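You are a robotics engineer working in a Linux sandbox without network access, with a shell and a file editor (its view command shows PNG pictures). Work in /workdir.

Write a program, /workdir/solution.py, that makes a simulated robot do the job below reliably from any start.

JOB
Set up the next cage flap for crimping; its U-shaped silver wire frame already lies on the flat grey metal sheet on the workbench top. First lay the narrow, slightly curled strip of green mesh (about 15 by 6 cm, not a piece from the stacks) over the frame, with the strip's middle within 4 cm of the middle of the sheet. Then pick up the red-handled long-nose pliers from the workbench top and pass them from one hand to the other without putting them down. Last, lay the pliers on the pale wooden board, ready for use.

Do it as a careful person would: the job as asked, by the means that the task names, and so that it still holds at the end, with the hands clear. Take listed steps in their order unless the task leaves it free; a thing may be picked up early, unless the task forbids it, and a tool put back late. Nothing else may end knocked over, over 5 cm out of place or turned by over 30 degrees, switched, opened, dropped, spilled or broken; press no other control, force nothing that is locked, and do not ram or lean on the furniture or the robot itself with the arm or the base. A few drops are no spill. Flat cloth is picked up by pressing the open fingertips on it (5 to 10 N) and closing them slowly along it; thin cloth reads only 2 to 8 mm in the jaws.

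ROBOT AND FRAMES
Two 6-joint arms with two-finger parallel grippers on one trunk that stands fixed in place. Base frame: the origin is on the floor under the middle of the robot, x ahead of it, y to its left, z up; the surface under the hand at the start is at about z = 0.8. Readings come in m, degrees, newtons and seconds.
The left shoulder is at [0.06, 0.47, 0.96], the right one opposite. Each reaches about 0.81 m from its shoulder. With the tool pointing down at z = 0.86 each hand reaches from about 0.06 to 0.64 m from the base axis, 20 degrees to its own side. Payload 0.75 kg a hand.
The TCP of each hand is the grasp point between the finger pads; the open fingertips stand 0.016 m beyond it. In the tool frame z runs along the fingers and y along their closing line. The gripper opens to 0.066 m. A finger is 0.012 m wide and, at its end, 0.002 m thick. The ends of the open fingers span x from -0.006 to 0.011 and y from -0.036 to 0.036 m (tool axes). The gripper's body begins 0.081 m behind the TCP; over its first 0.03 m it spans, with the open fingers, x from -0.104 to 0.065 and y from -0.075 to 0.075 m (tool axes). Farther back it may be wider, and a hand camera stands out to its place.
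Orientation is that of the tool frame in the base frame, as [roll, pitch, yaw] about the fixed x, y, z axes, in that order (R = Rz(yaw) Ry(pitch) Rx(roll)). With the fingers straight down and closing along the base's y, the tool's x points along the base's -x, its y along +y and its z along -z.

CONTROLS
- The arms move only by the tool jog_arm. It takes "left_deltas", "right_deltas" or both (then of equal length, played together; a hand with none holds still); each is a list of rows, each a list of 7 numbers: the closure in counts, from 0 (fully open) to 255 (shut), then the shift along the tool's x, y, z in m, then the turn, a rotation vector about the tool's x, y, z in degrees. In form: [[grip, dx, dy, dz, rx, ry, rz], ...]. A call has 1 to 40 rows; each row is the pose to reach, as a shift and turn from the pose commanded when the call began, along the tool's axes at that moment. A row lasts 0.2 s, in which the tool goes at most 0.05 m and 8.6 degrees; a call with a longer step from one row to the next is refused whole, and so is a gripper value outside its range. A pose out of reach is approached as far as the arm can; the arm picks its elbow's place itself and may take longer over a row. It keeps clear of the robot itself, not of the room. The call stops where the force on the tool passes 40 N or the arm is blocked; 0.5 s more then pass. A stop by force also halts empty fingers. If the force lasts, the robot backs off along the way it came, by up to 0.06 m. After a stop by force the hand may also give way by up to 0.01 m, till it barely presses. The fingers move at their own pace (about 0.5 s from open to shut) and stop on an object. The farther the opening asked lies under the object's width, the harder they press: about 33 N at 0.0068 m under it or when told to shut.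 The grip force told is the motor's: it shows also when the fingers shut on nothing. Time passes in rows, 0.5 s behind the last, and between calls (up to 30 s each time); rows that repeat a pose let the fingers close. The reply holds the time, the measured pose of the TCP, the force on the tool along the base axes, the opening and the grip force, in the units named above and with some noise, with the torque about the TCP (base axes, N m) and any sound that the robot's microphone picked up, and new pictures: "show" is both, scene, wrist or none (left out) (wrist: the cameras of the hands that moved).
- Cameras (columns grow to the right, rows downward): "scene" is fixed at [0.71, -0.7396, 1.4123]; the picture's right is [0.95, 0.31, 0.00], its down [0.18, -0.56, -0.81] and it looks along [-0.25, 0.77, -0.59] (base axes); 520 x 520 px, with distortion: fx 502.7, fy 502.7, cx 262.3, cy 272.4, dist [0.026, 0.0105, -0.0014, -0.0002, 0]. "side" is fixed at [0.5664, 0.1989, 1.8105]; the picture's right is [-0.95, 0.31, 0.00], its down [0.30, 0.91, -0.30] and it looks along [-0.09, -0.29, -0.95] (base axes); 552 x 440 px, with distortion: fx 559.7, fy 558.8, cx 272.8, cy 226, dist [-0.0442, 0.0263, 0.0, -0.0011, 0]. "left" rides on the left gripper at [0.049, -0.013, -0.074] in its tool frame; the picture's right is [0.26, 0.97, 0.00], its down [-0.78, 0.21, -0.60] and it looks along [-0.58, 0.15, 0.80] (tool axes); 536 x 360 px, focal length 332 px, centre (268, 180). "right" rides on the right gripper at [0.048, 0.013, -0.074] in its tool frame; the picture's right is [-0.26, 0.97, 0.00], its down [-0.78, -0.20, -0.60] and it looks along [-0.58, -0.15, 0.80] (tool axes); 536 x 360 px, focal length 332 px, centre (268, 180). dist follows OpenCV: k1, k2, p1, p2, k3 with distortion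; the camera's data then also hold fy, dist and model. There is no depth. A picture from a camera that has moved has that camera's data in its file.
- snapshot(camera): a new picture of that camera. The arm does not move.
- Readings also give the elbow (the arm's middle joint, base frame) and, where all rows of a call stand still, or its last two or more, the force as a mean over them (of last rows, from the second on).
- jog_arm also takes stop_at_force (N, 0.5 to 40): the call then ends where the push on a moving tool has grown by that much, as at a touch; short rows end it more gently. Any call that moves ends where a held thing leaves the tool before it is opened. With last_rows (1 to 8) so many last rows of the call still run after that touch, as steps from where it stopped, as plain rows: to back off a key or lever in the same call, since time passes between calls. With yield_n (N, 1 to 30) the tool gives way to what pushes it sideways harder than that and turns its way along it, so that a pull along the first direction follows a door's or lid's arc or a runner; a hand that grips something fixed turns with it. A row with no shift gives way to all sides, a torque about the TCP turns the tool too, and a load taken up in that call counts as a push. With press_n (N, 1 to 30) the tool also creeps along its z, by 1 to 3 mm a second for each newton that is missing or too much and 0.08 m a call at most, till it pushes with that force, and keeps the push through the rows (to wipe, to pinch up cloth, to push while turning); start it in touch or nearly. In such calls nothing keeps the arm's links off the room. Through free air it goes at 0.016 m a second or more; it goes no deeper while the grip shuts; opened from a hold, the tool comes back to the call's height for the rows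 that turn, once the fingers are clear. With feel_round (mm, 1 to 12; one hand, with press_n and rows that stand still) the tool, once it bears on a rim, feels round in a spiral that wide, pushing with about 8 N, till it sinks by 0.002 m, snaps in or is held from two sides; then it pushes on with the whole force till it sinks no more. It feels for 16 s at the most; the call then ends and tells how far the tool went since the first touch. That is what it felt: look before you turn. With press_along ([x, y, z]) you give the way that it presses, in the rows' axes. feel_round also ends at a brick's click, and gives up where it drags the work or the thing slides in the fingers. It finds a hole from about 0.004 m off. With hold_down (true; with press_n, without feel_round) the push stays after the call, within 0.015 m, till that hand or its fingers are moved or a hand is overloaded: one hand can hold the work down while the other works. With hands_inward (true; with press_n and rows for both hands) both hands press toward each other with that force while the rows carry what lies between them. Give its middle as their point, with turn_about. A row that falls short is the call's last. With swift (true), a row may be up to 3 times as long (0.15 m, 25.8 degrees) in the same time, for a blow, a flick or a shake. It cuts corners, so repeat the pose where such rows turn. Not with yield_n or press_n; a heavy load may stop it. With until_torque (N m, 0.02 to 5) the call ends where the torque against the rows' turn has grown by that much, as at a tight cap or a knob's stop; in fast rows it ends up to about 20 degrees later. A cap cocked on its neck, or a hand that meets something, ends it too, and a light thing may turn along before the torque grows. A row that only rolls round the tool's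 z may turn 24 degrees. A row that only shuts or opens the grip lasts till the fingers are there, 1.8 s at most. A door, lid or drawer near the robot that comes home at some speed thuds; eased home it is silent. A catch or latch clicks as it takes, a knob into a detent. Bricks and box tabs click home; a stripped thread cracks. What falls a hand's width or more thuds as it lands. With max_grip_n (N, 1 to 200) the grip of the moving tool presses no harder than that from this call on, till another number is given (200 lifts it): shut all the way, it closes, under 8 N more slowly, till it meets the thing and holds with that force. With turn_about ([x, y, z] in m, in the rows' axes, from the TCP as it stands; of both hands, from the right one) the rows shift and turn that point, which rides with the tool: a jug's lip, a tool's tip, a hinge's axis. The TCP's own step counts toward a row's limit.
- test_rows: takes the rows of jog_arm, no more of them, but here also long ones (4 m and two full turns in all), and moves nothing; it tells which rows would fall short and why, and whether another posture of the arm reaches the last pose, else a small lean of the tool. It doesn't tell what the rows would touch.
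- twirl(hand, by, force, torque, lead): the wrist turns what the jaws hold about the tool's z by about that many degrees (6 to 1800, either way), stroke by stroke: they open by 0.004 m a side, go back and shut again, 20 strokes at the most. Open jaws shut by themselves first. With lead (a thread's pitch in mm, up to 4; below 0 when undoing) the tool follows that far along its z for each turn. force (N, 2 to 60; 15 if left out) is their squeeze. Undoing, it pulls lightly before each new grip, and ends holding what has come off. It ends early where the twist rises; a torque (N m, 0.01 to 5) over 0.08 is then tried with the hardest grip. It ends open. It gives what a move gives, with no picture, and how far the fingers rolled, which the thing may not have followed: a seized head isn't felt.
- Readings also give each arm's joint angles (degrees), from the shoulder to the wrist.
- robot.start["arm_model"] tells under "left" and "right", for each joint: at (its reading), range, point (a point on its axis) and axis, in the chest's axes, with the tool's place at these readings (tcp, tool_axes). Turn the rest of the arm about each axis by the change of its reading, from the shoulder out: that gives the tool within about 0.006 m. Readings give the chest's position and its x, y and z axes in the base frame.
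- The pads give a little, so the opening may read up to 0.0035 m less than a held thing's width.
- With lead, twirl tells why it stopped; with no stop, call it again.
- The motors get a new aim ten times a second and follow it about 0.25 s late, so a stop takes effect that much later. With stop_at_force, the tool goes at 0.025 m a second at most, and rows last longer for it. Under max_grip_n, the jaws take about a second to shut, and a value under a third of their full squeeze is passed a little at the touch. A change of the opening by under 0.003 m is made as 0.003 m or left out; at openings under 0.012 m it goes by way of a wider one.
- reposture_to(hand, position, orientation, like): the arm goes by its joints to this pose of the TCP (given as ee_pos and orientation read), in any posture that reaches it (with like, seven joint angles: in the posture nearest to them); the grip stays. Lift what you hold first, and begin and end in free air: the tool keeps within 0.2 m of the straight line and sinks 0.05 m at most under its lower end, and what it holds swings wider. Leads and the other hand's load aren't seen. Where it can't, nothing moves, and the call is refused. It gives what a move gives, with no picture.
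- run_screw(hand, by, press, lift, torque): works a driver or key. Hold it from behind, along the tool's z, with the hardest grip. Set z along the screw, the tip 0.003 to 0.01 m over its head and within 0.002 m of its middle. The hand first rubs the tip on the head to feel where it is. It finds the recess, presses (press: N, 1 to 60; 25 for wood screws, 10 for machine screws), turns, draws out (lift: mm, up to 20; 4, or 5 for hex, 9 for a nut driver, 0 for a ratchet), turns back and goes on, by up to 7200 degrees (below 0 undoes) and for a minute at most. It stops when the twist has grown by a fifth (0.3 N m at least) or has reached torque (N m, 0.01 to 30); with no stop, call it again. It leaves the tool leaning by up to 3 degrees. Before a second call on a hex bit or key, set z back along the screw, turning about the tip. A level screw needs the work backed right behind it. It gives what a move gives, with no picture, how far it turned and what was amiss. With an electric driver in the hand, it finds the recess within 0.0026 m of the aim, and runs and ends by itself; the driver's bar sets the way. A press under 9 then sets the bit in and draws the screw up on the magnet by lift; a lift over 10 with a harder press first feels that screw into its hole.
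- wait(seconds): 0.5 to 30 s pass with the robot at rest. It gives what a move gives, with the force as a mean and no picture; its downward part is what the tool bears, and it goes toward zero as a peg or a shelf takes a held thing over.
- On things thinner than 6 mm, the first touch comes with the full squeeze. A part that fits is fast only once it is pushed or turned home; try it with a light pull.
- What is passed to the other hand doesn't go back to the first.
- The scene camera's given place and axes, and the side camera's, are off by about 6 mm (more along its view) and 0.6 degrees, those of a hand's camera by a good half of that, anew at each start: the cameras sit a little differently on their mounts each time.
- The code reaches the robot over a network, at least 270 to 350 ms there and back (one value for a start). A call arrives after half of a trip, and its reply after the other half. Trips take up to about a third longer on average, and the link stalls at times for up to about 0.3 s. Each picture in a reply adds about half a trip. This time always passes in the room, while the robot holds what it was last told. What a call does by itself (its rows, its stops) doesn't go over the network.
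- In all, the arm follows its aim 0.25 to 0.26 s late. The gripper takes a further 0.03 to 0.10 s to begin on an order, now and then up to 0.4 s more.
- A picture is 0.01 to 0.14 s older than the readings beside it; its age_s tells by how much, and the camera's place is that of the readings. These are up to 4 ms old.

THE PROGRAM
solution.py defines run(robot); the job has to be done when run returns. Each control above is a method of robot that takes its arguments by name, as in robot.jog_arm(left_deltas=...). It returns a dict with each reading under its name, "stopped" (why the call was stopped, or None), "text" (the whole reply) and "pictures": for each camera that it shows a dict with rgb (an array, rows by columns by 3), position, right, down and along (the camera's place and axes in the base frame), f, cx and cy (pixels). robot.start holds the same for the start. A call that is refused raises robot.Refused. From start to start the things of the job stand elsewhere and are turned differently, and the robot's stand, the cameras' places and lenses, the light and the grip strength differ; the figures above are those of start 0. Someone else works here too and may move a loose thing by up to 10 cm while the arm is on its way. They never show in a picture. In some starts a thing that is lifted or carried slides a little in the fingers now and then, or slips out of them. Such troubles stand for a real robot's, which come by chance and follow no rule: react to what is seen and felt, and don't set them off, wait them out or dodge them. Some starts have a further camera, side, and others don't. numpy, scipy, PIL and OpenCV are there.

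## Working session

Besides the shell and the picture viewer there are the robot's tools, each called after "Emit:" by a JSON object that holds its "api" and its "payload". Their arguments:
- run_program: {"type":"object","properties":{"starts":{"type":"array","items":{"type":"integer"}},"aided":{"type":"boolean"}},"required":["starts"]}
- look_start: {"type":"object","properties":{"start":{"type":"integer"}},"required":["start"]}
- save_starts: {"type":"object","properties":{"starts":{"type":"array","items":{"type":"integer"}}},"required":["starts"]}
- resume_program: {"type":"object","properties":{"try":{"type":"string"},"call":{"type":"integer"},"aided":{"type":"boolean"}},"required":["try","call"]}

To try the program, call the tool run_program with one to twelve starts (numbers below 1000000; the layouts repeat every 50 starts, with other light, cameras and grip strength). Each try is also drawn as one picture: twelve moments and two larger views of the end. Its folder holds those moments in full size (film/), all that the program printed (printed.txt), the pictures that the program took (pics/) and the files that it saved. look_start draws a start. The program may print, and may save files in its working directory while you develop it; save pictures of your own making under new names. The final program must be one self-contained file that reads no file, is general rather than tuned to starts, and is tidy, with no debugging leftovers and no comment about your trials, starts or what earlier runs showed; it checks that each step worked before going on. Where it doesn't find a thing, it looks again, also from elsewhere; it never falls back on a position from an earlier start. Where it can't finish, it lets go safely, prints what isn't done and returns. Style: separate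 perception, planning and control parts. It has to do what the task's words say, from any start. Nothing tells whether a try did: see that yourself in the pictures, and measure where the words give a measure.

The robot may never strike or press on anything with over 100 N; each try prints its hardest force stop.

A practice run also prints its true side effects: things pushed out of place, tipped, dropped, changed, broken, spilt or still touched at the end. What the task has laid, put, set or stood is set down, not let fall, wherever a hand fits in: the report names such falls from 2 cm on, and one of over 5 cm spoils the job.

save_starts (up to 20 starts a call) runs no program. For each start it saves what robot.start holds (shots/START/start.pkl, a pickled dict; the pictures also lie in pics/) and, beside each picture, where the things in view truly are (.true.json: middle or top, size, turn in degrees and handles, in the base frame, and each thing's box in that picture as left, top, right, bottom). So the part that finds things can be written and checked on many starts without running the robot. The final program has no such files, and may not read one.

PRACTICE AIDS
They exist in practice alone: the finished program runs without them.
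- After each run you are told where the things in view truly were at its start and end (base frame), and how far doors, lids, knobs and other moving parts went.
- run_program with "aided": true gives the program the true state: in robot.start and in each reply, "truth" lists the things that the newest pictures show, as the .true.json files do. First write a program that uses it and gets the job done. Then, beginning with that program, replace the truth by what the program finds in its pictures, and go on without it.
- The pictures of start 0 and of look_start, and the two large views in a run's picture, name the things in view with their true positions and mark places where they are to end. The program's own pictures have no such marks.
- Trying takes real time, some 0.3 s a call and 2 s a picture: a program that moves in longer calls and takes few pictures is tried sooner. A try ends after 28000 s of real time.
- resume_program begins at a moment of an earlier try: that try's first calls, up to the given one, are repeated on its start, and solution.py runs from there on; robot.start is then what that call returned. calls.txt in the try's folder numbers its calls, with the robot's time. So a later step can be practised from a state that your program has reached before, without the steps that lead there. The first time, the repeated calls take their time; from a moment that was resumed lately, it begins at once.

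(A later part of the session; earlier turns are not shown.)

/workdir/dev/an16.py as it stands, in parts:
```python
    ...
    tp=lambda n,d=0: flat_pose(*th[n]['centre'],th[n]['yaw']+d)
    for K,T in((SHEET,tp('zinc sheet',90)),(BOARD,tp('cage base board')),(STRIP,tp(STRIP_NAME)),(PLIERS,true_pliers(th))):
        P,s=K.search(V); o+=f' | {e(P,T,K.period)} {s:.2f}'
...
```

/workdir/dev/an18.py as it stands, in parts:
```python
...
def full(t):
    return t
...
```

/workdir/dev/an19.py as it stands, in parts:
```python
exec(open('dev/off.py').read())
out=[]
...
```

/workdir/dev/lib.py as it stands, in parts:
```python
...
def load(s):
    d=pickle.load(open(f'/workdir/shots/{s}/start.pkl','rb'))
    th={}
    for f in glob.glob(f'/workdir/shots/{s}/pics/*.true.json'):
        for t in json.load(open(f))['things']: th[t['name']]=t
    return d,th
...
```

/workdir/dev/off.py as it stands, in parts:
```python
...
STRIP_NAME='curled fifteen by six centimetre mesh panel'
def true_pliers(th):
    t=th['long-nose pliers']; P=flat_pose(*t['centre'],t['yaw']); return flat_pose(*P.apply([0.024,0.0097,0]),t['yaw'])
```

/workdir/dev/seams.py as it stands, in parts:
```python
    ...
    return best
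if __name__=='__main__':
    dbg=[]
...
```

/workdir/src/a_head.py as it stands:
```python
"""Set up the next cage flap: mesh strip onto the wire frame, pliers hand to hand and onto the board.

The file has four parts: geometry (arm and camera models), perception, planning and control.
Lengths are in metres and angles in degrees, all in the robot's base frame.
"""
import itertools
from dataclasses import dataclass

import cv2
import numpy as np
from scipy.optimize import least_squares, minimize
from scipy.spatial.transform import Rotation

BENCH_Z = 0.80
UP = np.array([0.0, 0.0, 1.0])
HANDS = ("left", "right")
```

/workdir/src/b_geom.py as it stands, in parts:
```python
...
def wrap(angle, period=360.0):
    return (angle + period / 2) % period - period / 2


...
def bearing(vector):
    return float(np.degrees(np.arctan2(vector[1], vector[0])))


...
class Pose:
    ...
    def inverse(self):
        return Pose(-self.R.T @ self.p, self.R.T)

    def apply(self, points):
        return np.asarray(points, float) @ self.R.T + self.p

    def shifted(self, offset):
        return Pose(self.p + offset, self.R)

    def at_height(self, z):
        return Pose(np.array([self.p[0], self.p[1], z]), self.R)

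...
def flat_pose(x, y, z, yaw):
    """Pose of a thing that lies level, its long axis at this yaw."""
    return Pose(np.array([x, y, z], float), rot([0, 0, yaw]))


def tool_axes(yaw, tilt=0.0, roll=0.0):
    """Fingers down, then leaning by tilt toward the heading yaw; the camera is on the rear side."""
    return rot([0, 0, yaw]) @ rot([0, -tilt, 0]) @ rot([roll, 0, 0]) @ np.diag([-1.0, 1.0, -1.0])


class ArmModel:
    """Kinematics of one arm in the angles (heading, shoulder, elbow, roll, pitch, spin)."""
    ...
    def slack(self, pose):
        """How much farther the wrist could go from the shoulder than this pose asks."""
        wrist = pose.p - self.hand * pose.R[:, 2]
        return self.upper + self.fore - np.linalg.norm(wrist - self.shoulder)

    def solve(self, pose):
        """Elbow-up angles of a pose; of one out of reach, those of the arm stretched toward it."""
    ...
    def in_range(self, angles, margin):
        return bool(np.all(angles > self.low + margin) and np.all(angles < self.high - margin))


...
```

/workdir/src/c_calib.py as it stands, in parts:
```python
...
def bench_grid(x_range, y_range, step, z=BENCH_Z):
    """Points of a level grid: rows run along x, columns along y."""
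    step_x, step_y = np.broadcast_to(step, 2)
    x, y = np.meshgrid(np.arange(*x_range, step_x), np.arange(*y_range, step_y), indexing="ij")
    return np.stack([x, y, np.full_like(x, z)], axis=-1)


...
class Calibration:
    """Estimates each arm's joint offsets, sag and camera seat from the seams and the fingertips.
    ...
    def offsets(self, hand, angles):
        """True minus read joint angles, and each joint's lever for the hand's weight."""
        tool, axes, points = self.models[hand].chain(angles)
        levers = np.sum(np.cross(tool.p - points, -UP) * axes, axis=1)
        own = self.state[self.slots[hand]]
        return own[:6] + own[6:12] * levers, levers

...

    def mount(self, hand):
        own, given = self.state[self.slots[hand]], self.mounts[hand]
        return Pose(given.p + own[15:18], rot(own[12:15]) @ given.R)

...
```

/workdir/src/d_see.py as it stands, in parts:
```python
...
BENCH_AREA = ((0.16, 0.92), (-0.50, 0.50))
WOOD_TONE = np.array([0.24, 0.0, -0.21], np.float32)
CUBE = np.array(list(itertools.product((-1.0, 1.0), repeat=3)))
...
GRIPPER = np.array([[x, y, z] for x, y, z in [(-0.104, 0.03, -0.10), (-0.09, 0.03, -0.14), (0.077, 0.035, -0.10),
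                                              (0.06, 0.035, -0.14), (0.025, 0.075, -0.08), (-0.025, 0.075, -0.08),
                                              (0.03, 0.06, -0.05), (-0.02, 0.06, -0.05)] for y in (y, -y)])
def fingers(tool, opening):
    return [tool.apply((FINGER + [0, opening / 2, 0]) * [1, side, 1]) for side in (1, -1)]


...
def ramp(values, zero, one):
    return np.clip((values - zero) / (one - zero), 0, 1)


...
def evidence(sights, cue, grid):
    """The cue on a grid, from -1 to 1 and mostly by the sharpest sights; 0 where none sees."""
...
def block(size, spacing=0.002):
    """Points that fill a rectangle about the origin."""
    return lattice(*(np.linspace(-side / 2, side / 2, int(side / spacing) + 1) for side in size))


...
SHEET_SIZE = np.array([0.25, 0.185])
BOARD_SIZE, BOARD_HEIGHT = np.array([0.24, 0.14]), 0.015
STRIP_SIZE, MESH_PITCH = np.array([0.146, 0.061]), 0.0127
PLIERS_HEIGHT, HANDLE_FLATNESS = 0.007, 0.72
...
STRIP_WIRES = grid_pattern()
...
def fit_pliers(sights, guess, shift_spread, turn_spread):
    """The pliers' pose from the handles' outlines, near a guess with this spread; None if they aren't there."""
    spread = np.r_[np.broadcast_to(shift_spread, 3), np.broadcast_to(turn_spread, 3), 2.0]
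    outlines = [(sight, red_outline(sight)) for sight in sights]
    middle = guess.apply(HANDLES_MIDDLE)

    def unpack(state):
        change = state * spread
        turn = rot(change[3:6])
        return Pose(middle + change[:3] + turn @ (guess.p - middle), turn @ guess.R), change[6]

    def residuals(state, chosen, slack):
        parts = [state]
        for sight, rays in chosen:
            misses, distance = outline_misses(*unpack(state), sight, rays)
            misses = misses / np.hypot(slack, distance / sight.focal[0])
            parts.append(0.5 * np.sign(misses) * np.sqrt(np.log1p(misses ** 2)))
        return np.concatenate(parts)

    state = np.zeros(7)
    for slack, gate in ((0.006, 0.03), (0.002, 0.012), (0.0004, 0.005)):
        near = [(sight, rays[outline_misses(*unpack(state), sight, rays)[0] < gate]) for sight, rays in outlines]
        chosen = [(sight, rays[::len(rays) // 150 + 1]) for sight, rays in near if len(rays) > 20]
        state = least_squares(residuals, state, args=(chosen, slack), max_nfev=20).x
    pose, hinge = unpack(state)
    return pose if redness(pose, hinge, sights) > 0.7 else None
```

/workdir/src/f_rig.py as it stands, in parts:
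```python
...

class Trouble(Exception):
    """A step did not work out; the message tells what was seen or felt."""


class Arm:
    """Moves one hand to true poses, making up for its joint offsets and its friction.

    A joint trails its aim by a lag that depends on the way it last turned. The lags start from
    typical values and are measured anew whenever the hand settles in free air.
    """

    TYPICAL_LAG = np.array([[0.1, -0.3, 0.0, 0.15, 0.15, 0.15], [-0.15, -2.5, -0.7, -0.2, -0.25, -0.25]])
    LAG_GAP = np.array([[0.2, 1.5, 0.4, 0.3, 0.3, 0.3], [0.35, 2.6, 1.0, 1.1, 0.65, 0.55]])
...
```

View /workdir/m1.png

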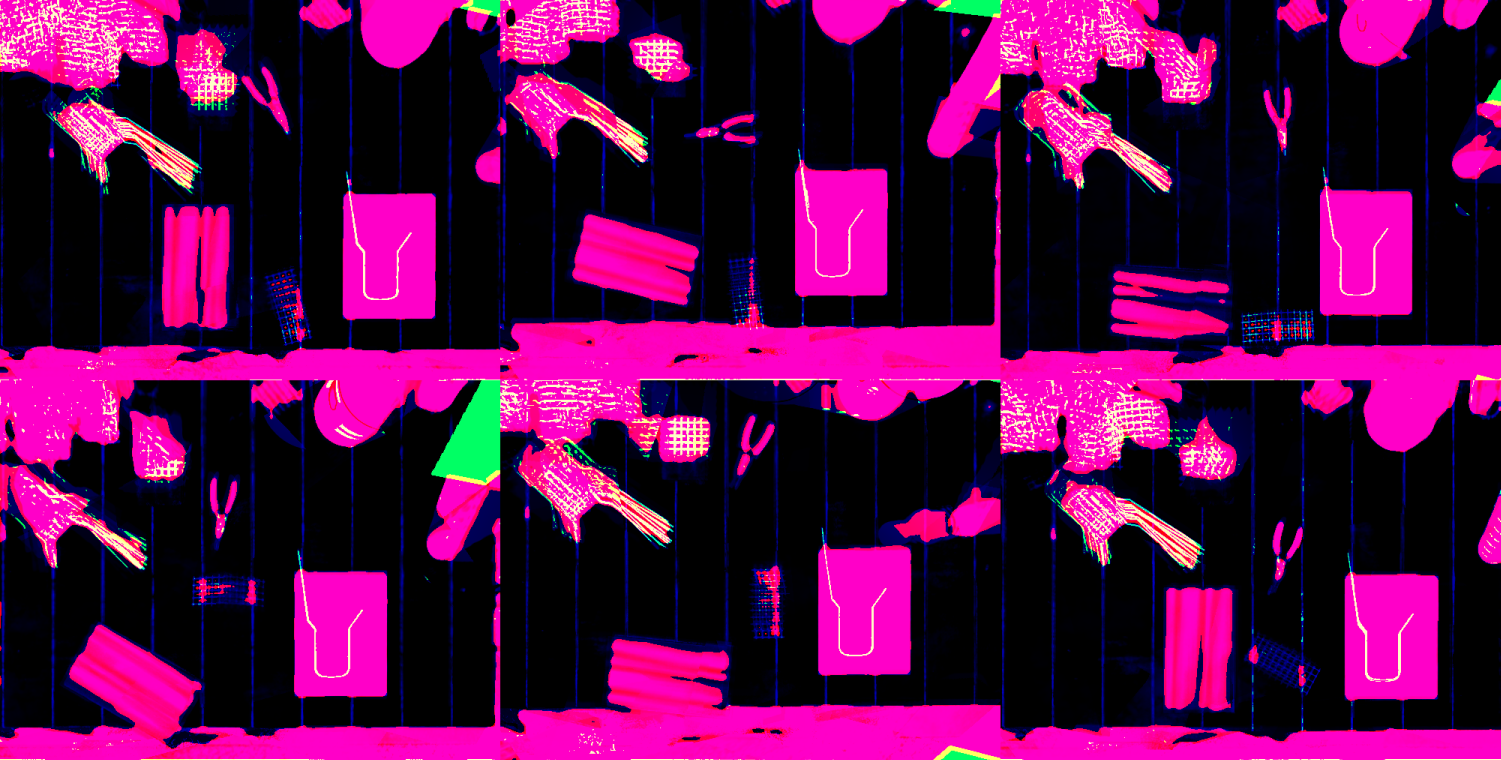

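```bash
cd /workdir; df -h . | tail -1; du -sh runs; python3 - <<'E'
s=open('src/d_see.py').read()
s+='''

def covers(pose, size, points):
    """How far inside a level rectangle each point is; below zero for those outside."""
    return np.min(size / 2 - np.abs(pose.inverse().apply(points)[..., :2]), axis=-1)


def clutter_heights(sights, things):
    """A map of what else stands on the bench: wires count as low, and all that isn't wood as tall."""
    grid = bench_grid(*BENCH_AREA, MAP_STEP / 3, BENCH_Z + 0.003)
    wires = cv2.dilate((evidence(sights, silver_cue, grid) > -0.3).astype(np.uint8), np.ones((3, 3)))
    tall = cv2.blur(evidence(sights, wood_cue, grid), (11, 11)) < -0.01
    heights = np.where(tall, 0.25, 0.004 * wires)
    for name, size in (("sheet", SHEET_SIZE), ("board", BOARD_SIZE), ("strip", STRIP_SIZE), ("pliers", (0.2, 0.06))):
        own = covers(things[name], np.array(size), grid) > -0.025
        heights[own] = 0.004 * wires[own] if name == "sheet" else 0.0
    heights[grid[..., 0] < things["sheet"].p[0] - SHEET_SIZE[0] / 2] = 0.0
    return heights[::3, ::3]
'''
s=s.replace('''WOOD_TONE =''','''MAP_STEP = 0.0045
WOOD_TONE =''')
open('src/d_see.py','w').write(s)
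s=open('src/c_calib.py').read()
s=s.replace('''    def mount(self, hand):''','''    def readings_for(self, hand, pose):
        """The angles that the joints read when the tool truly has this pose."""
        true = self.models[hand].solve(pose)
        return true - self.offsets(hand, true)[0]

    def mount(self, hand):''')
open('src/c_calib.py','w').write(s)
E
cat > src/e_plan.py <<'E'


# ======================================================================================
# Planning
# ======================================================================================

OTHER = {"left": "right", "right": "left"}
TOOL_POINTS = np.vstack([*fingers(flat_pose(0, 0, 0, 0), 0.026), GRIPPER, (GRIPPER + [0.003, 0, 0.016]) / 2,
                         [0, 0, -0.22] + 0.05 * CUBE])
PLIERS_POINTS = np.array([[u, side * v, -PLIERS_HEIGHT] for side in (1, -1) for u, v in
                          [(0.052, 0.002), (0.025, 0.006), (0.0, 0.01), (-0.03, 0.017), (-0.065, 0.026), (-0.1, 0.025)]])
PLIERS_MIDDLE = np.array([-0.024, 0.0, 0.0])
STRIP_POINTS = np.c_[block(STRIP_SIZE, 0.03), np.full(15, -STRIP_WIRES.height)]
PASS_HEIGHT = BENCH_Z + 0.068
PASS_ANGLE = 88.0


@dataclass(frozen=True)
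class Site:
    """A place to grip the pliers and the way that the fingers lean there, in the pliers' frame."""
    u: float
    v: float
    direction: float
    opening: float
    tilts: tuple
    dislike: float = 0.0


@dataclass(frozen=True)
class Grip:
    hand: str
    site: Site
    tilt: float
    skew: float = 0.0

    @cached_property
    def hold(self):
        """The tool's pose in the pliers' frame; the fingers' lowest corner is level with their underside."""
        axes = tool_axes(self.site.direction + self.skew, self.tilt)
        pad, corner = axes @ [0.005, 0.0, 0.011], axes @ [0.010, 0.0, 0.016]
        return Pose(np.array([self.site.u - pad[0], self.site.v - pad[1], -PLIERS_HEIGHT - corner[2]]), axes)


# Two hands fit on one handle if they lean away from each other, and each holds the pliers level.
END = Site(-0.075, -0.0203, 5.0, 0.026, (20, 30, 38, 44, 50, 56))
NECK = Site(-0.043, -0.0138, 194.0, 0.021, (20, 32, 38, 44, 51))
# Gripped at an end, the pliers stay on the bench and can be slid to where a hand can pick them up.
SLIDE_TILTS = (10, 20, 30, 38, 44, 50, 54, 57)
SLIDE_SITES = (Site(0.030, 0.0, 180.0, 0.028, SLIDE_TILTS), Site(0.040, 0.0, 180.0, 0.026, SLIDE_TILTS, 0.3),
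               Site(0.047, 0.0, 180.0, 0.024, SLIDE_TILTS, 1.0), Site(-0.088, -0.0205, 0.0, 0.028, SLIDE_TILTS),
               Site(-0.088, 0.0205, 0.0, 0.028, SLIDE_TILTS, 1.0))


def strip_hold(direction, tilt):
    """The tool's pose in the strip's frame: a finger on each long edge, at the crown of its arch."""
    axes = tool_axes(direction, tilt)
    return Pose(-axes @ [0.0025, 0.0, 0.007], axes)


def best(options, what):
    """The option of least cost, from pairs of cost and option."""
    cost, option = min(options, key=lambda pair: pair[0], default=(np.inf, None))
    if not np.isfinite(cost):
        raise Trouble(f"there is no way to {what}")
    return option


class Planner:
    """Chooses hands, grips and poses for the bench as it stands; each choice has a cost."""

    def __init__(self, calibration, things, clutter):
        self.calibration, self.things = calibration, things
        grid = bench_grid(*BENCH_AREA, MAP_STEP / 3)[::3, ::3]
        heights = clutter
        for name, size, height in (("sheet", SHEET_SIZE, 0.003), ("board", BOARD_SIZE, BOARD_HEIGHT),
                                   ("strip", STRIP_SIZE, 0.02)):
            if name in things:
                heights = np.maximum(heights, height * (covers(things[name], size, grid) > 0))
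        self.heights = cv2.dilate(heights, np.ones((7, 7)))
        self.layings = {}

    def ground(self, points):
        cells = ((points[:, :2] - np.min(BENCH_AREA, axis=1)) / MAP_STEP).astype(int)
        return self.heights[tuple(np.clip(cells, 0, np.array(self.heights.shape) - 1).T)]

    def crowding(self, points):
        """The cost of points that reach down into things on the bench."""
        ground = self.ground(points)
        return 0.5 * np.sum((ground > 0) * ramp(ground + BENCH_Z - points[:, 2], -0.004, 0.006))

    def strain(self, hand, pose):
        """The cost of an arm that is near full stretch, near a joint's end or near a straight wrist."""
        model = self.calibration.models[hand]
        if model.slack(pose) <= 0.001:
            return np.inf
        angles = self.calibration.readings_for(hand, pose)
        _, _, elbow, roll, pitch, spin = angles
        if not model.in_range(angles, 1.0) or pitch < 6:
            return np.inf
        return (4 * ramp(elbow, 45, 10) ** 2 + ramp(elbow, 130, 165) + ramp(pitch, 25, 6) + ramp(pitch, 110, 126)
                + ramp(max(abs(roll), abs(spin)), 130, 175))

    def effort(self, hand, pose):
        strain = self.strain(hand, pose)
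        return strain + self.crowding(pose.apply(TOOL_POINTS)) if np.isfinite(strain) else strain

    def viewpoint(self, hand, target, distance, direction=None):
        """A pose from which the hand's camera sees a place well, between and above the fingertips."""
        outward = bearing(target - self.calibration.models[hand].shoulder)
        mount = self.calibration.mount(hand)
        ray = mount.R @ [0.0, -0.27, 1.0]
        seen = mount.p + np.outer(np.array([1.0, 1.2, 1.5, 2.0]) * distance, ray / np.linalg.norm(ray))
        options = []
        for turn, tilt, (farther, point) in itertools.product((0, 25, -25, 50, -50), range(-10, 51, 10), enumerate(seen)):
            axes = tool_axes((outward if direction is None else direction) + turn, tilt)
            pose = Pose(target - axes @ point, axes)
            if pose.p[2] > target[2] + 0.075:
                cost = abs(turn) / 30 + abs(tilt - 5) / 30 + 0.6 * farther + self.strain(hand, pose)
                options.append((cost + 0.2 * self.crowding(pose.apply(TOOL_POINTS)), pose))
        return best(options, f"look at {target.round(2)} with the {hand} hand")

    def strip_move(self, goal):
        """The hand, its hold and where it lays the strip: at the goal, else where the other hand gets on with it."""
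        strip, options = self.things["strip"], []
        midway = [flat_pose(x, y, BENCH_Z + STRIP_WIRES.height, yaw) for x, y, yaw in itertools.product(
            (0.36, 0.42), np.arange(-0.15, 0.16, 0.03), range(0, 360, 45))]
        midway = [pose for pose in midway if not self.ground(pose.apply(STRIP_POINTS)).any()
                  and np.linalg.norm(pose.p - strip.p) > 0.04]
        for hand, direction, tilt in itertools.product(HANDS, (0, 180), (0, -10, 10, 20, 30, 40)):
            hold = strip_hold(direction, tilt)
            cost = self.strain(hand, strip @ hold) + abs(tilt) / 25
            if np.isfinite(cost):
                options += [(cost + self.effort(hand, pose @ hold), (hand, hold, pose))
                            for pose in (goal, goal @ flat_pose(0, 0, 0, 180))]
                options += [(cost + 6 + self.strain(hand, pose @ hold) + 10 * np.linalg.norm(pose.p - goal.p),
                             (hand, hold, pose)) for pose in midway]
        return best(options, "bring the strip to the sheet")

    @cached_property
    def board_places(self):
        """Poses of the pliers on the board, with a cost for nearness to its edges, least first."""
        board, places = self.things["board"], []
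        for du, dv, yaw in itertools.product(np.arange(-0.09, 0.091, 0.015), np.arange(-0.03, 0.031, 0.015), range(0, 360, 15)):
            pose = board @ flat_pose(du, dv, PLIERS_HEIGHT, yaw) @ flat_pose(*-PLIERS_MIDDLE, 0)
            margin = covers(board, BOARD_SIZE, pose.apply(PLIERS_POINTS)).min()
            if margin > 0.004:
                places.append((2 * ramp(margin, 0.035, 0.0) ** 2 + 15 * np.hypot(du, dv), pose))
        return sorted(places, key=lambda place: place[0])

    def laying(self, grip):
        """The cost of laying the pliers on the board with this grip, and the pose to lay them in."""
        if grip not in self.layings:
            found = (np.inf, None)
            for cost, pose in self.board_places:
                if cost < found[0]:
                    found = min(found, (cost + self.effort(grip.hand, pose @ grip.hold), pose), key=lambda pair: pair[0])
            self.layings[grip] = found
        return self.layings[grip]

    def taking(self, grip):
        """The cost of going on with the other hand from this grip, and that hand's grip."""
        site = NECK if grip.site == END else END
        grips = [Grip(OTHER[grip.hand], site, tilt) for tilt in site.tilts if tilt + grip.tilt >= PASS_ANGLE]
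        return min([(self.laying(other)[0] + abs(other.tilt - 44) / 20, other) for other in grips],
                   key=lambda pair: pair[0], default=(np.inf, None))

    def meeting(self, giving, taking):
        """Where the pliers change hands: in easy reach of both, and over the bare bench."""
        side, options = 1 if giving.hand == "right" else -1, []
        for x, y, direction in itertools.product(np.arange(0.36, 0.57, 0.04), np.arange(-0.15, 0.16, 0.025), range(60, 121, 10)):
            pose = flat_pose(x, y, PASS_HEIGHT, side * direction - giving.site.direction)
            cost = self.strain(giving.hand, pose @ giving.hold) + self.strain(taking.hand, pose @ taking.hold)
            if np.isfinite(cost):
                tool = pose @ taking.hold
                cost += self.strain(taking.hand, tool.shifted(-0.045 * tool.R[:, 2])) + abs(direction - 90) / 100
                options.append((cost + self.crowding(pose.at_height(BENCH_Z + 0.007).apply(PLIERS_POINTS)) / 2, pose))
        return best(options, "pass the pliers from hand to hand")

    def sliding(self, grip, goal):
        """The tool's poses while it slides the pliers to a goal, standing up straighter as it goes; None if it can't."""
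        start, shares = self.things["pliers"], np.linspace(0, 1, 13)
        short = wrap(goal.yaw - start.yaw)
        found = (np.inf, None)
        for turn, last_tilt in itertools.product((short, short - 360 * np.sign(short)), (grip.tilt, 40, 30, 15)):
            if last_tilt <= grip.tilt and abs(turn) < 220:
                places = [flat_pose(*start.p + share * (goal.p - start.p), start.yaw + share * turn) for share in shares]
                poses = [place @ replace(grip, tilt=grip.tilt + share * (last_tilt - grip.tilt)).hold
                         for place, share in zip(places, shares)]
                efforts = [self.effort(grip.hand, pose) for pose in poses]
                if np.isfinite(sum(efforts)):
                    angles = [self.calibration.readings_for(grip.hand, pose) for pose in poses]
                    scrapes = [self.crowding(place.apply(PLIERS_POINTS)) for place in places]
                    cost = np.mean(efforts) + 3 * np.mean(scrapes) + (grip.tilt - last_tilt) / 60
                    if np.abs(np.diff(angles, axis=0)).max() < 35 and cost < found[0]:
                        found = (cost, poses)
        return found

    def slide(self, hand, onward):
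        """The cost, grip and way of sliding the pliers toward where this hand can pick them up."""
        pliers = self.things["pliers"]
        grips = [Grip(hand, site, tilt, skew) for site in SLIDE_SITES for tilt in site.tilts for skew in (0, 15, -15, 30, -30, 45, -45)]
        costs = [self.effort(hand, pliers @ grip.hold) + grip.site.dislike + abs(grip.skew) / 20 + ramp(grip.tilt, 40, 60)
                 for grip in grips]
        chosen = [(costs[k], grips[k]) for k in np.argsort(costs)[:3] if np.isfinite(costs[k])]
        if not chosen:
            return np.inf, None, None
        places = [flat_pose(x, y, pliers.p[2], yaw) @ flat_pose(*-PLIERS_MIDDLE, 0) for x, y, yaw in itertools.product(
            np.arange(0.42, 0.67, 0.03), np.arange(-0.18, 0.19, 0.03), range(0, 360, 15))]
        places = [pose for pose in places if not self.ground(pose.apply(PLIERS_POINTS * [1.15, 1.6, 1])).any()]
        if not places:
            return np.inf, None, None
        marks = np.array([pose.apply(PLIERS_POINTS[[0, 5]]).ravel() for pose in [pliers] + places])
        apart = 6 * np.linalg.norm(marks[:, None] - marks[None, 1:], axis=2)
        picking = np.array([min(cost + 2 * self.effort(hand, pose @ grip.hold) for grip, cost in onward.items()) for pose in places])
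        remaining = np.minimum(picking, 2 + np.min(2 * apart[1:] + picking, axis=1))
        found = (np.inf, None, None)
        for grip_cost, grip in chosen:
            for k in np.argsort(apart[0] + remaining)[:150]:
                cost = grip_cost + apart[0, k] + remaining[k]
                if cost < found[0] and apart[0, k] > 0.2:
                    way_cost, poses = self.sliding(grip, places[k])
                    found = min(found, (cost + way_cost, grip, poses), key=lambda option: option[0])
        return found

    def pliers_move(self, hands, to_pass):
        """The next grip on the pliers and, if they have to be slid first, the tool's way; hands maps each to a cost."""
        options, onwards = [], {}
        for hand, dislike in hands.items():
            grips = [Grip(hand, site, tilt) for site in (END, NECK) for tilt in site.tilts]
            costs = [(self.taking if to_pass else self.laying)(grip)[0] + abs(grip.tilt - 42) / 20 for grip in grips]
            onwards[hand] = {grip: cost + dislike for grip, cost in zip(grips, costs) if np.isfinite(cost)}
            options += [(cost + self.effort(hand, self.things["pliers"] @ grip.hold), (grip, None))
                        for grip, cost in onwards[hand].items()]
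        for hand, onward in onwards.items():
            if onward and min([pair[0] for pair in options]) > min(onward.values()) + 2:
                cost, grip, poses = self.slide(hand, {grip: cost for grip, cost in onward.items() if 38 <= grip.tilt <= 44} or onward)
                options.append((cost + 1.5, (grip, poses)))
        return best(options, "reach the pliers")
E
python3 - <<'E'
s=open('/workdir/src/a_head.py').read()
s=s.replace("from dataclasses import dataclass\n","from dataclasses import dataclass, replace\nfrom functools import cached_property\n").replace("least_squares, minimize","least_squares")
s+='''

class Trouble(Exception):
    """A step did not work out; the message tells what was seen or felt."""
'''
open('/workdir/src/a_head.py','w').write(s)
s=open('/workdir/src/f_rig.py').read()
a=s.index('class Trouble');b=s.index('class Arm')
open('/workdir/src/f_rig.py','w').write(s[:a]+s[b:])
E
cat > dev/plan.py <<'E'
exec(open('dev/off.py').read())
def things_of(th):
    f=lambda n,z,d=0: flat_pose(*th[n]['centre'][:2],z,th[n]['yaw']+d)
    return dict(sheet=f('zinc sheet',0.802,90),board=f('cage base board',0.815),strip=f(STRIP_NAME,0.8133),pliers=true_pliers(th))
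G=bench_grid(*BENCH_AREA,MAP_STEP/3)[::3,::3]
def fake_clutter(sh):
    h=np.zeros(G.shape[:2]); X=G[...,:2]-sh.p[:2]
    def seg(a,b,r,z):
        a,b=np.array(a),np.array(b);t=np.clip((X-a)@(b-a)/((b-a)@(b-a)+1e-12),0,1); m=np.linalg.norm(X-a-t[...,None]*(b-a),axis=-1)<r; h[m]=np.maximum(h[m],z)
    seg((0.02,0.06),(0.17,0.085),0.003,0.004); seg((0.179,-0.2),(0.3,-0.28),0.035,.25); seg((0.447,-0.017),(0.6,-0.05),0.08,.25); seg((0.36,0.363),(0.42,0.37),0.05,.25); seg((0.17,0.40),(0.27,0.54),0.025,.25);seg((0.24,0.58),(0.33,0.66),0.05,.25)
    return h
def nm(g): return f"{g.hand[0]} {'END' if g.site==END else 'NECK' if g.site==NECK else (g.site.u,g.site.v)} t{g.tilt} k{g.skew}"
if __name__=='__main__':
  for s in eval(sys.argv[1]):
    d,th=lib.load(s); C=Calibration(d,{h:ArmModel(d,h) for h in HANDS}); T=things_of(th); cl=fake_clutter(T['sheet']); o=f'{s:2d}'; t0=time.time()
    try:
        for k in range(3):
            goal=T['sheet']@flat_pose(-0.01,0.01,0.015,5); h,hold,P=Planner(C,T,cl).strip_move(goal)
            o+=f" strip {h[0]} t{np.degrees(np.arccos(-hold.R[2,2])):.0f} e{C.readings_for(h,T['strip']@hold)[2]:.0f}"; T['strip']=P
            if np.linalg.norm(P.p-goal.p)<0.001: break
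        hands={'left':0,'right':0}
        for k in range(5):
            pl=Planner(C,T,cl); g,way=pl.pliers_move(hands,True); q=C.readings_for(g.hand,T['pliers']@g.hold)
            o+=f" | {nm(g)} e{q[2]:.0f} p{q[4]:.0f}"; hands={g.hand:0,OTHER[g.hand]:6}
            if way is None: break
            w=way[-1]; P=w@replace(g,tilt=np.degrees(np.arccos(-w.R[2,2]))).hold.inverse(); o+=f" ->{P.p[0]:.2f},{P.p[1]:.2f} {wrap(P.yaw-T['pliers'].yaw):+.0f} t{np.degrees(np.arccos(-w.R[2,2])):.0f}"; T['pliers']=P
        c,t=pl.taking(g); Q=pl.meeting(g,t); c,B=pl.laying(t)
        o+=f" || t{t.tilt} Q {Q.p[0]:.2f},{Q.p[1]:.2f},{Q.yaw:.0f} lay {c:.1f} e{C.readings_for(t.hand,B@t.hold)[2]:.0f} m{covers(T['board'],BOARD_SIZE,B.apply(PLIERS_POINTS)).min()*1e3:.0f}"
    except Trouble as e: o+=' FAIL '+str(e)
    print(o,f'{time.time()-t0:.0f}s',flush=True)
E
(python3 dev/plan.py 'range(0,20)' > /tmp/p1.txt 2>&1 & python3 dev/plan.py 'range(20,40)' > /tmp/p2.txt 2>&1; wait); cat /tmp/p1.txt /tmp/p2.txt
```

```text
/dev/vda        252G  2.4G   79G   3% /
848M	runs
 0 strip r t10 e34 FAIL there is no way to reach the pliers 0s
 1 strip r t0 e54 | r END t44 k0.0 e25 p58 || t44 Q 0.36,-0.00,85 lay 1.2 e125 m26 0s
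 2 strip r t0 e43 | r END t56 k0.0 e31 p42 || t44 Q 0.36,0.05,85 lay 1.0 e122 m44 0s
 3 strip r t0 e59 | l END t38 k0.0 e63 p27 || t51 Q 0.36,-0.05,-95 lay 1.4 e38 m31 3s
 4 strip r t0 e61 | r NECK t51 k0.0 e31 p33 || t44 Q 0.36,-0.05,-104 lay 1.1 e130 m44 0s
 5 strip r t0 e66 | r END t44 k0.0 e58 p44 || t44 Q 0.40,-0.00,85 lay 1.0 e121 m44 0s
 6 strip r t0 e48 | l NECK t38 k0.0 e44 p32 || t50 Q 0.40,0.05,76 lay 1.2 e39 m26 0s
 7 strip r t0 e46 | l (0.03, 0.0) t38 k15 e33 p49 ->0.55,0.04 +51 t38 | l NECK t44 k0.0 e44 p34 || t44 Q 0.48,0.05,76 lay 1.4 e41 m25 4s
 8 strip r t0 e65 | l (0.03, 0.0) t54 k-15 e36 p29 ->0.55,0.09 -3 t40 | l NECK t44 k0.0 e45 p53 || t44 Q 0.36,0.05,76 lay 2.1 e39 m10 2s
 9 strip r t0 e58 | l (0.04, 0.0) t50 k0 e37 p21 ->0.55,0.04 +14 t30 | l NECK t44 k0.0 e44 p34 || t44 Q 0.48,0.02,76 lay 0.9 e44 m44 2s
10 strip r t0 e68 | r END t44 k0.0 e40 p39 || t44 Q 0.44,-0.00,85 lay 1.1 e118 m26 0s
11 strip r t0 e30 | l (0.03, 0.0) t54 k15 e27 p20 ->0.58,0.10 +36 t54 | l NECK t44 k0.0 e46 p40 || t44 Q 0.36,0.05,76 lay 1.2 e38 m26 2s
12 strip r t0 e58 | r NECK t51 k0.0 e29 p23 || t44 Q 0.36,-0.05,-104 lay 1.1 e115 m44 0s
13 strip r t0 e78 | r (0.04, 0.0) t44 k0 e35 p29 ->0.61,-0.10 -14 t40 | r NECK t44 k0.0 e42 p26 || t44 Q 0.36,-0.10,-104 lay 0.9 e92 m44 1s
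14 strip r t0 e51 | r (0.04, 0.0) t50 k0 e37 p40 ->0.50,0.01 -12 t50 | r NECK t44 k0.0 e44 p35 || t44 Q 0.40,-0.00,-104 lay 1.2 e123 m44 4s
15 strip r t0 e37 | r (0.03, 0.0) t50 k0 e37 p48 ->0.58,-0.07 +18 t50 | r NECK t44 k0.0 e45 p25 || t44 Q 0.36,-0.05,-104 lay 0.9 e103 m44 2s
16 strip r t0 e49 | r NECK t44 k0.0 e38 p32 || t44 Q 0.36,-0.05,-104 lay 0.9 e99 m44 0s
17 strip r t0 e52 | r (0.047, 0.0) t57 k0 e28 p18 ->0.58,-0.07 -12 t57 | r NECK t44 k0.0 e45 p25 || t44 Q 0.36,-0.05,-104 lay 0.9 e99 m44 1s
18 strip r t0 e42 | r (-0.088, -0.0205) t44 k-15 e41 p36 ->0.55,0.05 -6 t44 | r END t44 k0.0 e48 p43 || t44 Q 0.36,0.05,85 lay 1.1 e127 m44 1s
19 strip r t0 e57 | r (0.04, 0.0) t50 k0 e33 p24 ->0.58,-0.07 -14 t50 | r NECK t44 k0.0 e45 p25 || t44 Q 0.36,-0.05,-104 lay 0.9 e103 m44 1s
20 strip r t0 e43 | r END t44 k0.0 e53 p31 || t44 Q 0.36,0.05,85 lay 0.9 e109 m44 0s
21 strip r t10 e37 | r END t44 k0.0 e78 p15 || t44 Q 0.36,0.05,85 lay 0.9 e109 m44 0s
22 strip r t0 e36 | r (0.04, 0.0) t54 k0 e27 p21 ->0.58,-0.08 +4 t30 | r NECK t44 k0.0 e43 p32 || t44 Q 0.36,-0.05,-104 lay 1.3 e131 m26 2s
23 strip r t0 e79 | r (0.03, 0.0) t44 k0 e41 p38 ->0.61,-0.10 +7 t44 | r NECK t44 k0.0 e42 p26 || t44 Q 0.40,-0.05,-104 lay 1.1 e128 m44 1s
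24 strip r t0 e73 | r (0.03, 0.0) t54 k-45 e35 p25 ->0.58,-0.08 -52 t40 | r NECK t44 k0.0 e43 p32 || t44 Q 0.36,-0.05,-104 lay 1.1 e123 m44 5s
25 strip r t0 e66 | r NECK t44 k0.0 e38 p49 || t44 Q 0.36,-0.10,-104 lay 0.9 e92 m44 0s
26 strip r t0 e33 | r END t44 k0.0 e55 p38 || t44 Q 0.36,0.05,85 lay 1.5 e133 m33 0s
27 strip r t0 e41 | r NECK t51 k0.0 e26 p45 || t44 Q 0.36,-0.05,-104 lay 0.9 e99 m44 0s
28 strip r t0 e69 | r (0.03, 0.0) t44 k0 e38 p44 ->0.61,-0.10 +14 t44 | r NECK t44 k0.0 e42 p26 || t44 Q 0.36,-0.05,-104 lay 0.9 e103 m44 1s
29 strip r t0 e56 | r (0.04, 0.0) t50 k15 e28 p27 ->0.64,-0.15 -5 t40 | r NECK t44 k0.0 e42 p29 || t44 Q 0.36,-0.10,-104 lay 0.9 e87 m44 2s
30 strip r t0 e46 | r NECK t51 k0.0 e41 p21 || t44 Q 0.36,-0.05,-104 lay 1.1 e129 m44 0s
31 strip r t0 e64 | l END t38 k0.0 e37 p57 || t51 Q 0.36,-0.05,-95 lay 1.5 e37 m31 2s
32 strip r t0 e53 | l NECK t44 k0.0 e32 p41 || t44 Q 0.36,-0.00,76 lay 0.9 e53 m44 7s
33 strip r t0 e55 | r END t44 k0.0 e51 p64 || t44 Q 0.36,-0.00,85 lay 1.1 e122 m26 0s
34 strip r t0 e69 | r (0.03, 0.0) t44 k45 e39 p44 ->0.58,-0.09 +46 t30 | r NECK t44 k0.0 e48 p31 || t44 Q 0.40,-0.05,-104 lay 1.0 e118 m44 1s
35 strip r t40 e36 | l (0.03, 0.0) t38 k0 e44 p42 ->0.58,0.10 -7 t38 | l NECK t44 k0.0 e46 p40 || t44 Q 0.36,0.05,76 lay 1.0 e48 m44 1s
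36 strip r t0 e49 | r (0.04, 0.0) t54 k-30 e29 p21 ->0.58,-0.07 -54 t54 | r NECK t44 k0.0 e45 p25 || t44 Q 0.36,-0.05,-104 lay 0.9 e99 m44 1s
37 strip r t0 e85 | r (0.03, 0.0) t50 k-15 e39 p50 ->0.59,-0.11 -29 t50 | r NECK t44 k0.0 e42 p45 || t44 Q 0.48,-0.08,-104 lay 0.9 e115 m44 2s
38 strip r t0 e57 | r (-0.088, 0.0205) t38 k-45 e40 p44 ->0.68,-0.10 -58 t38 | r END t44 k0.0 e61 p27 || t44 Q 0.36,0.05,85 lay 0.9 e109 m44 1s
39 strip r t10 e27 | l (-0.088, -0.0205) t38 k0 e32 p37 ->0.46,0.14 +98 t15 | l NECK t44 k0.0 e71 p57 || t50 Q 0.36,-0.00,76 lay 1.5 e40 m29 5s
```

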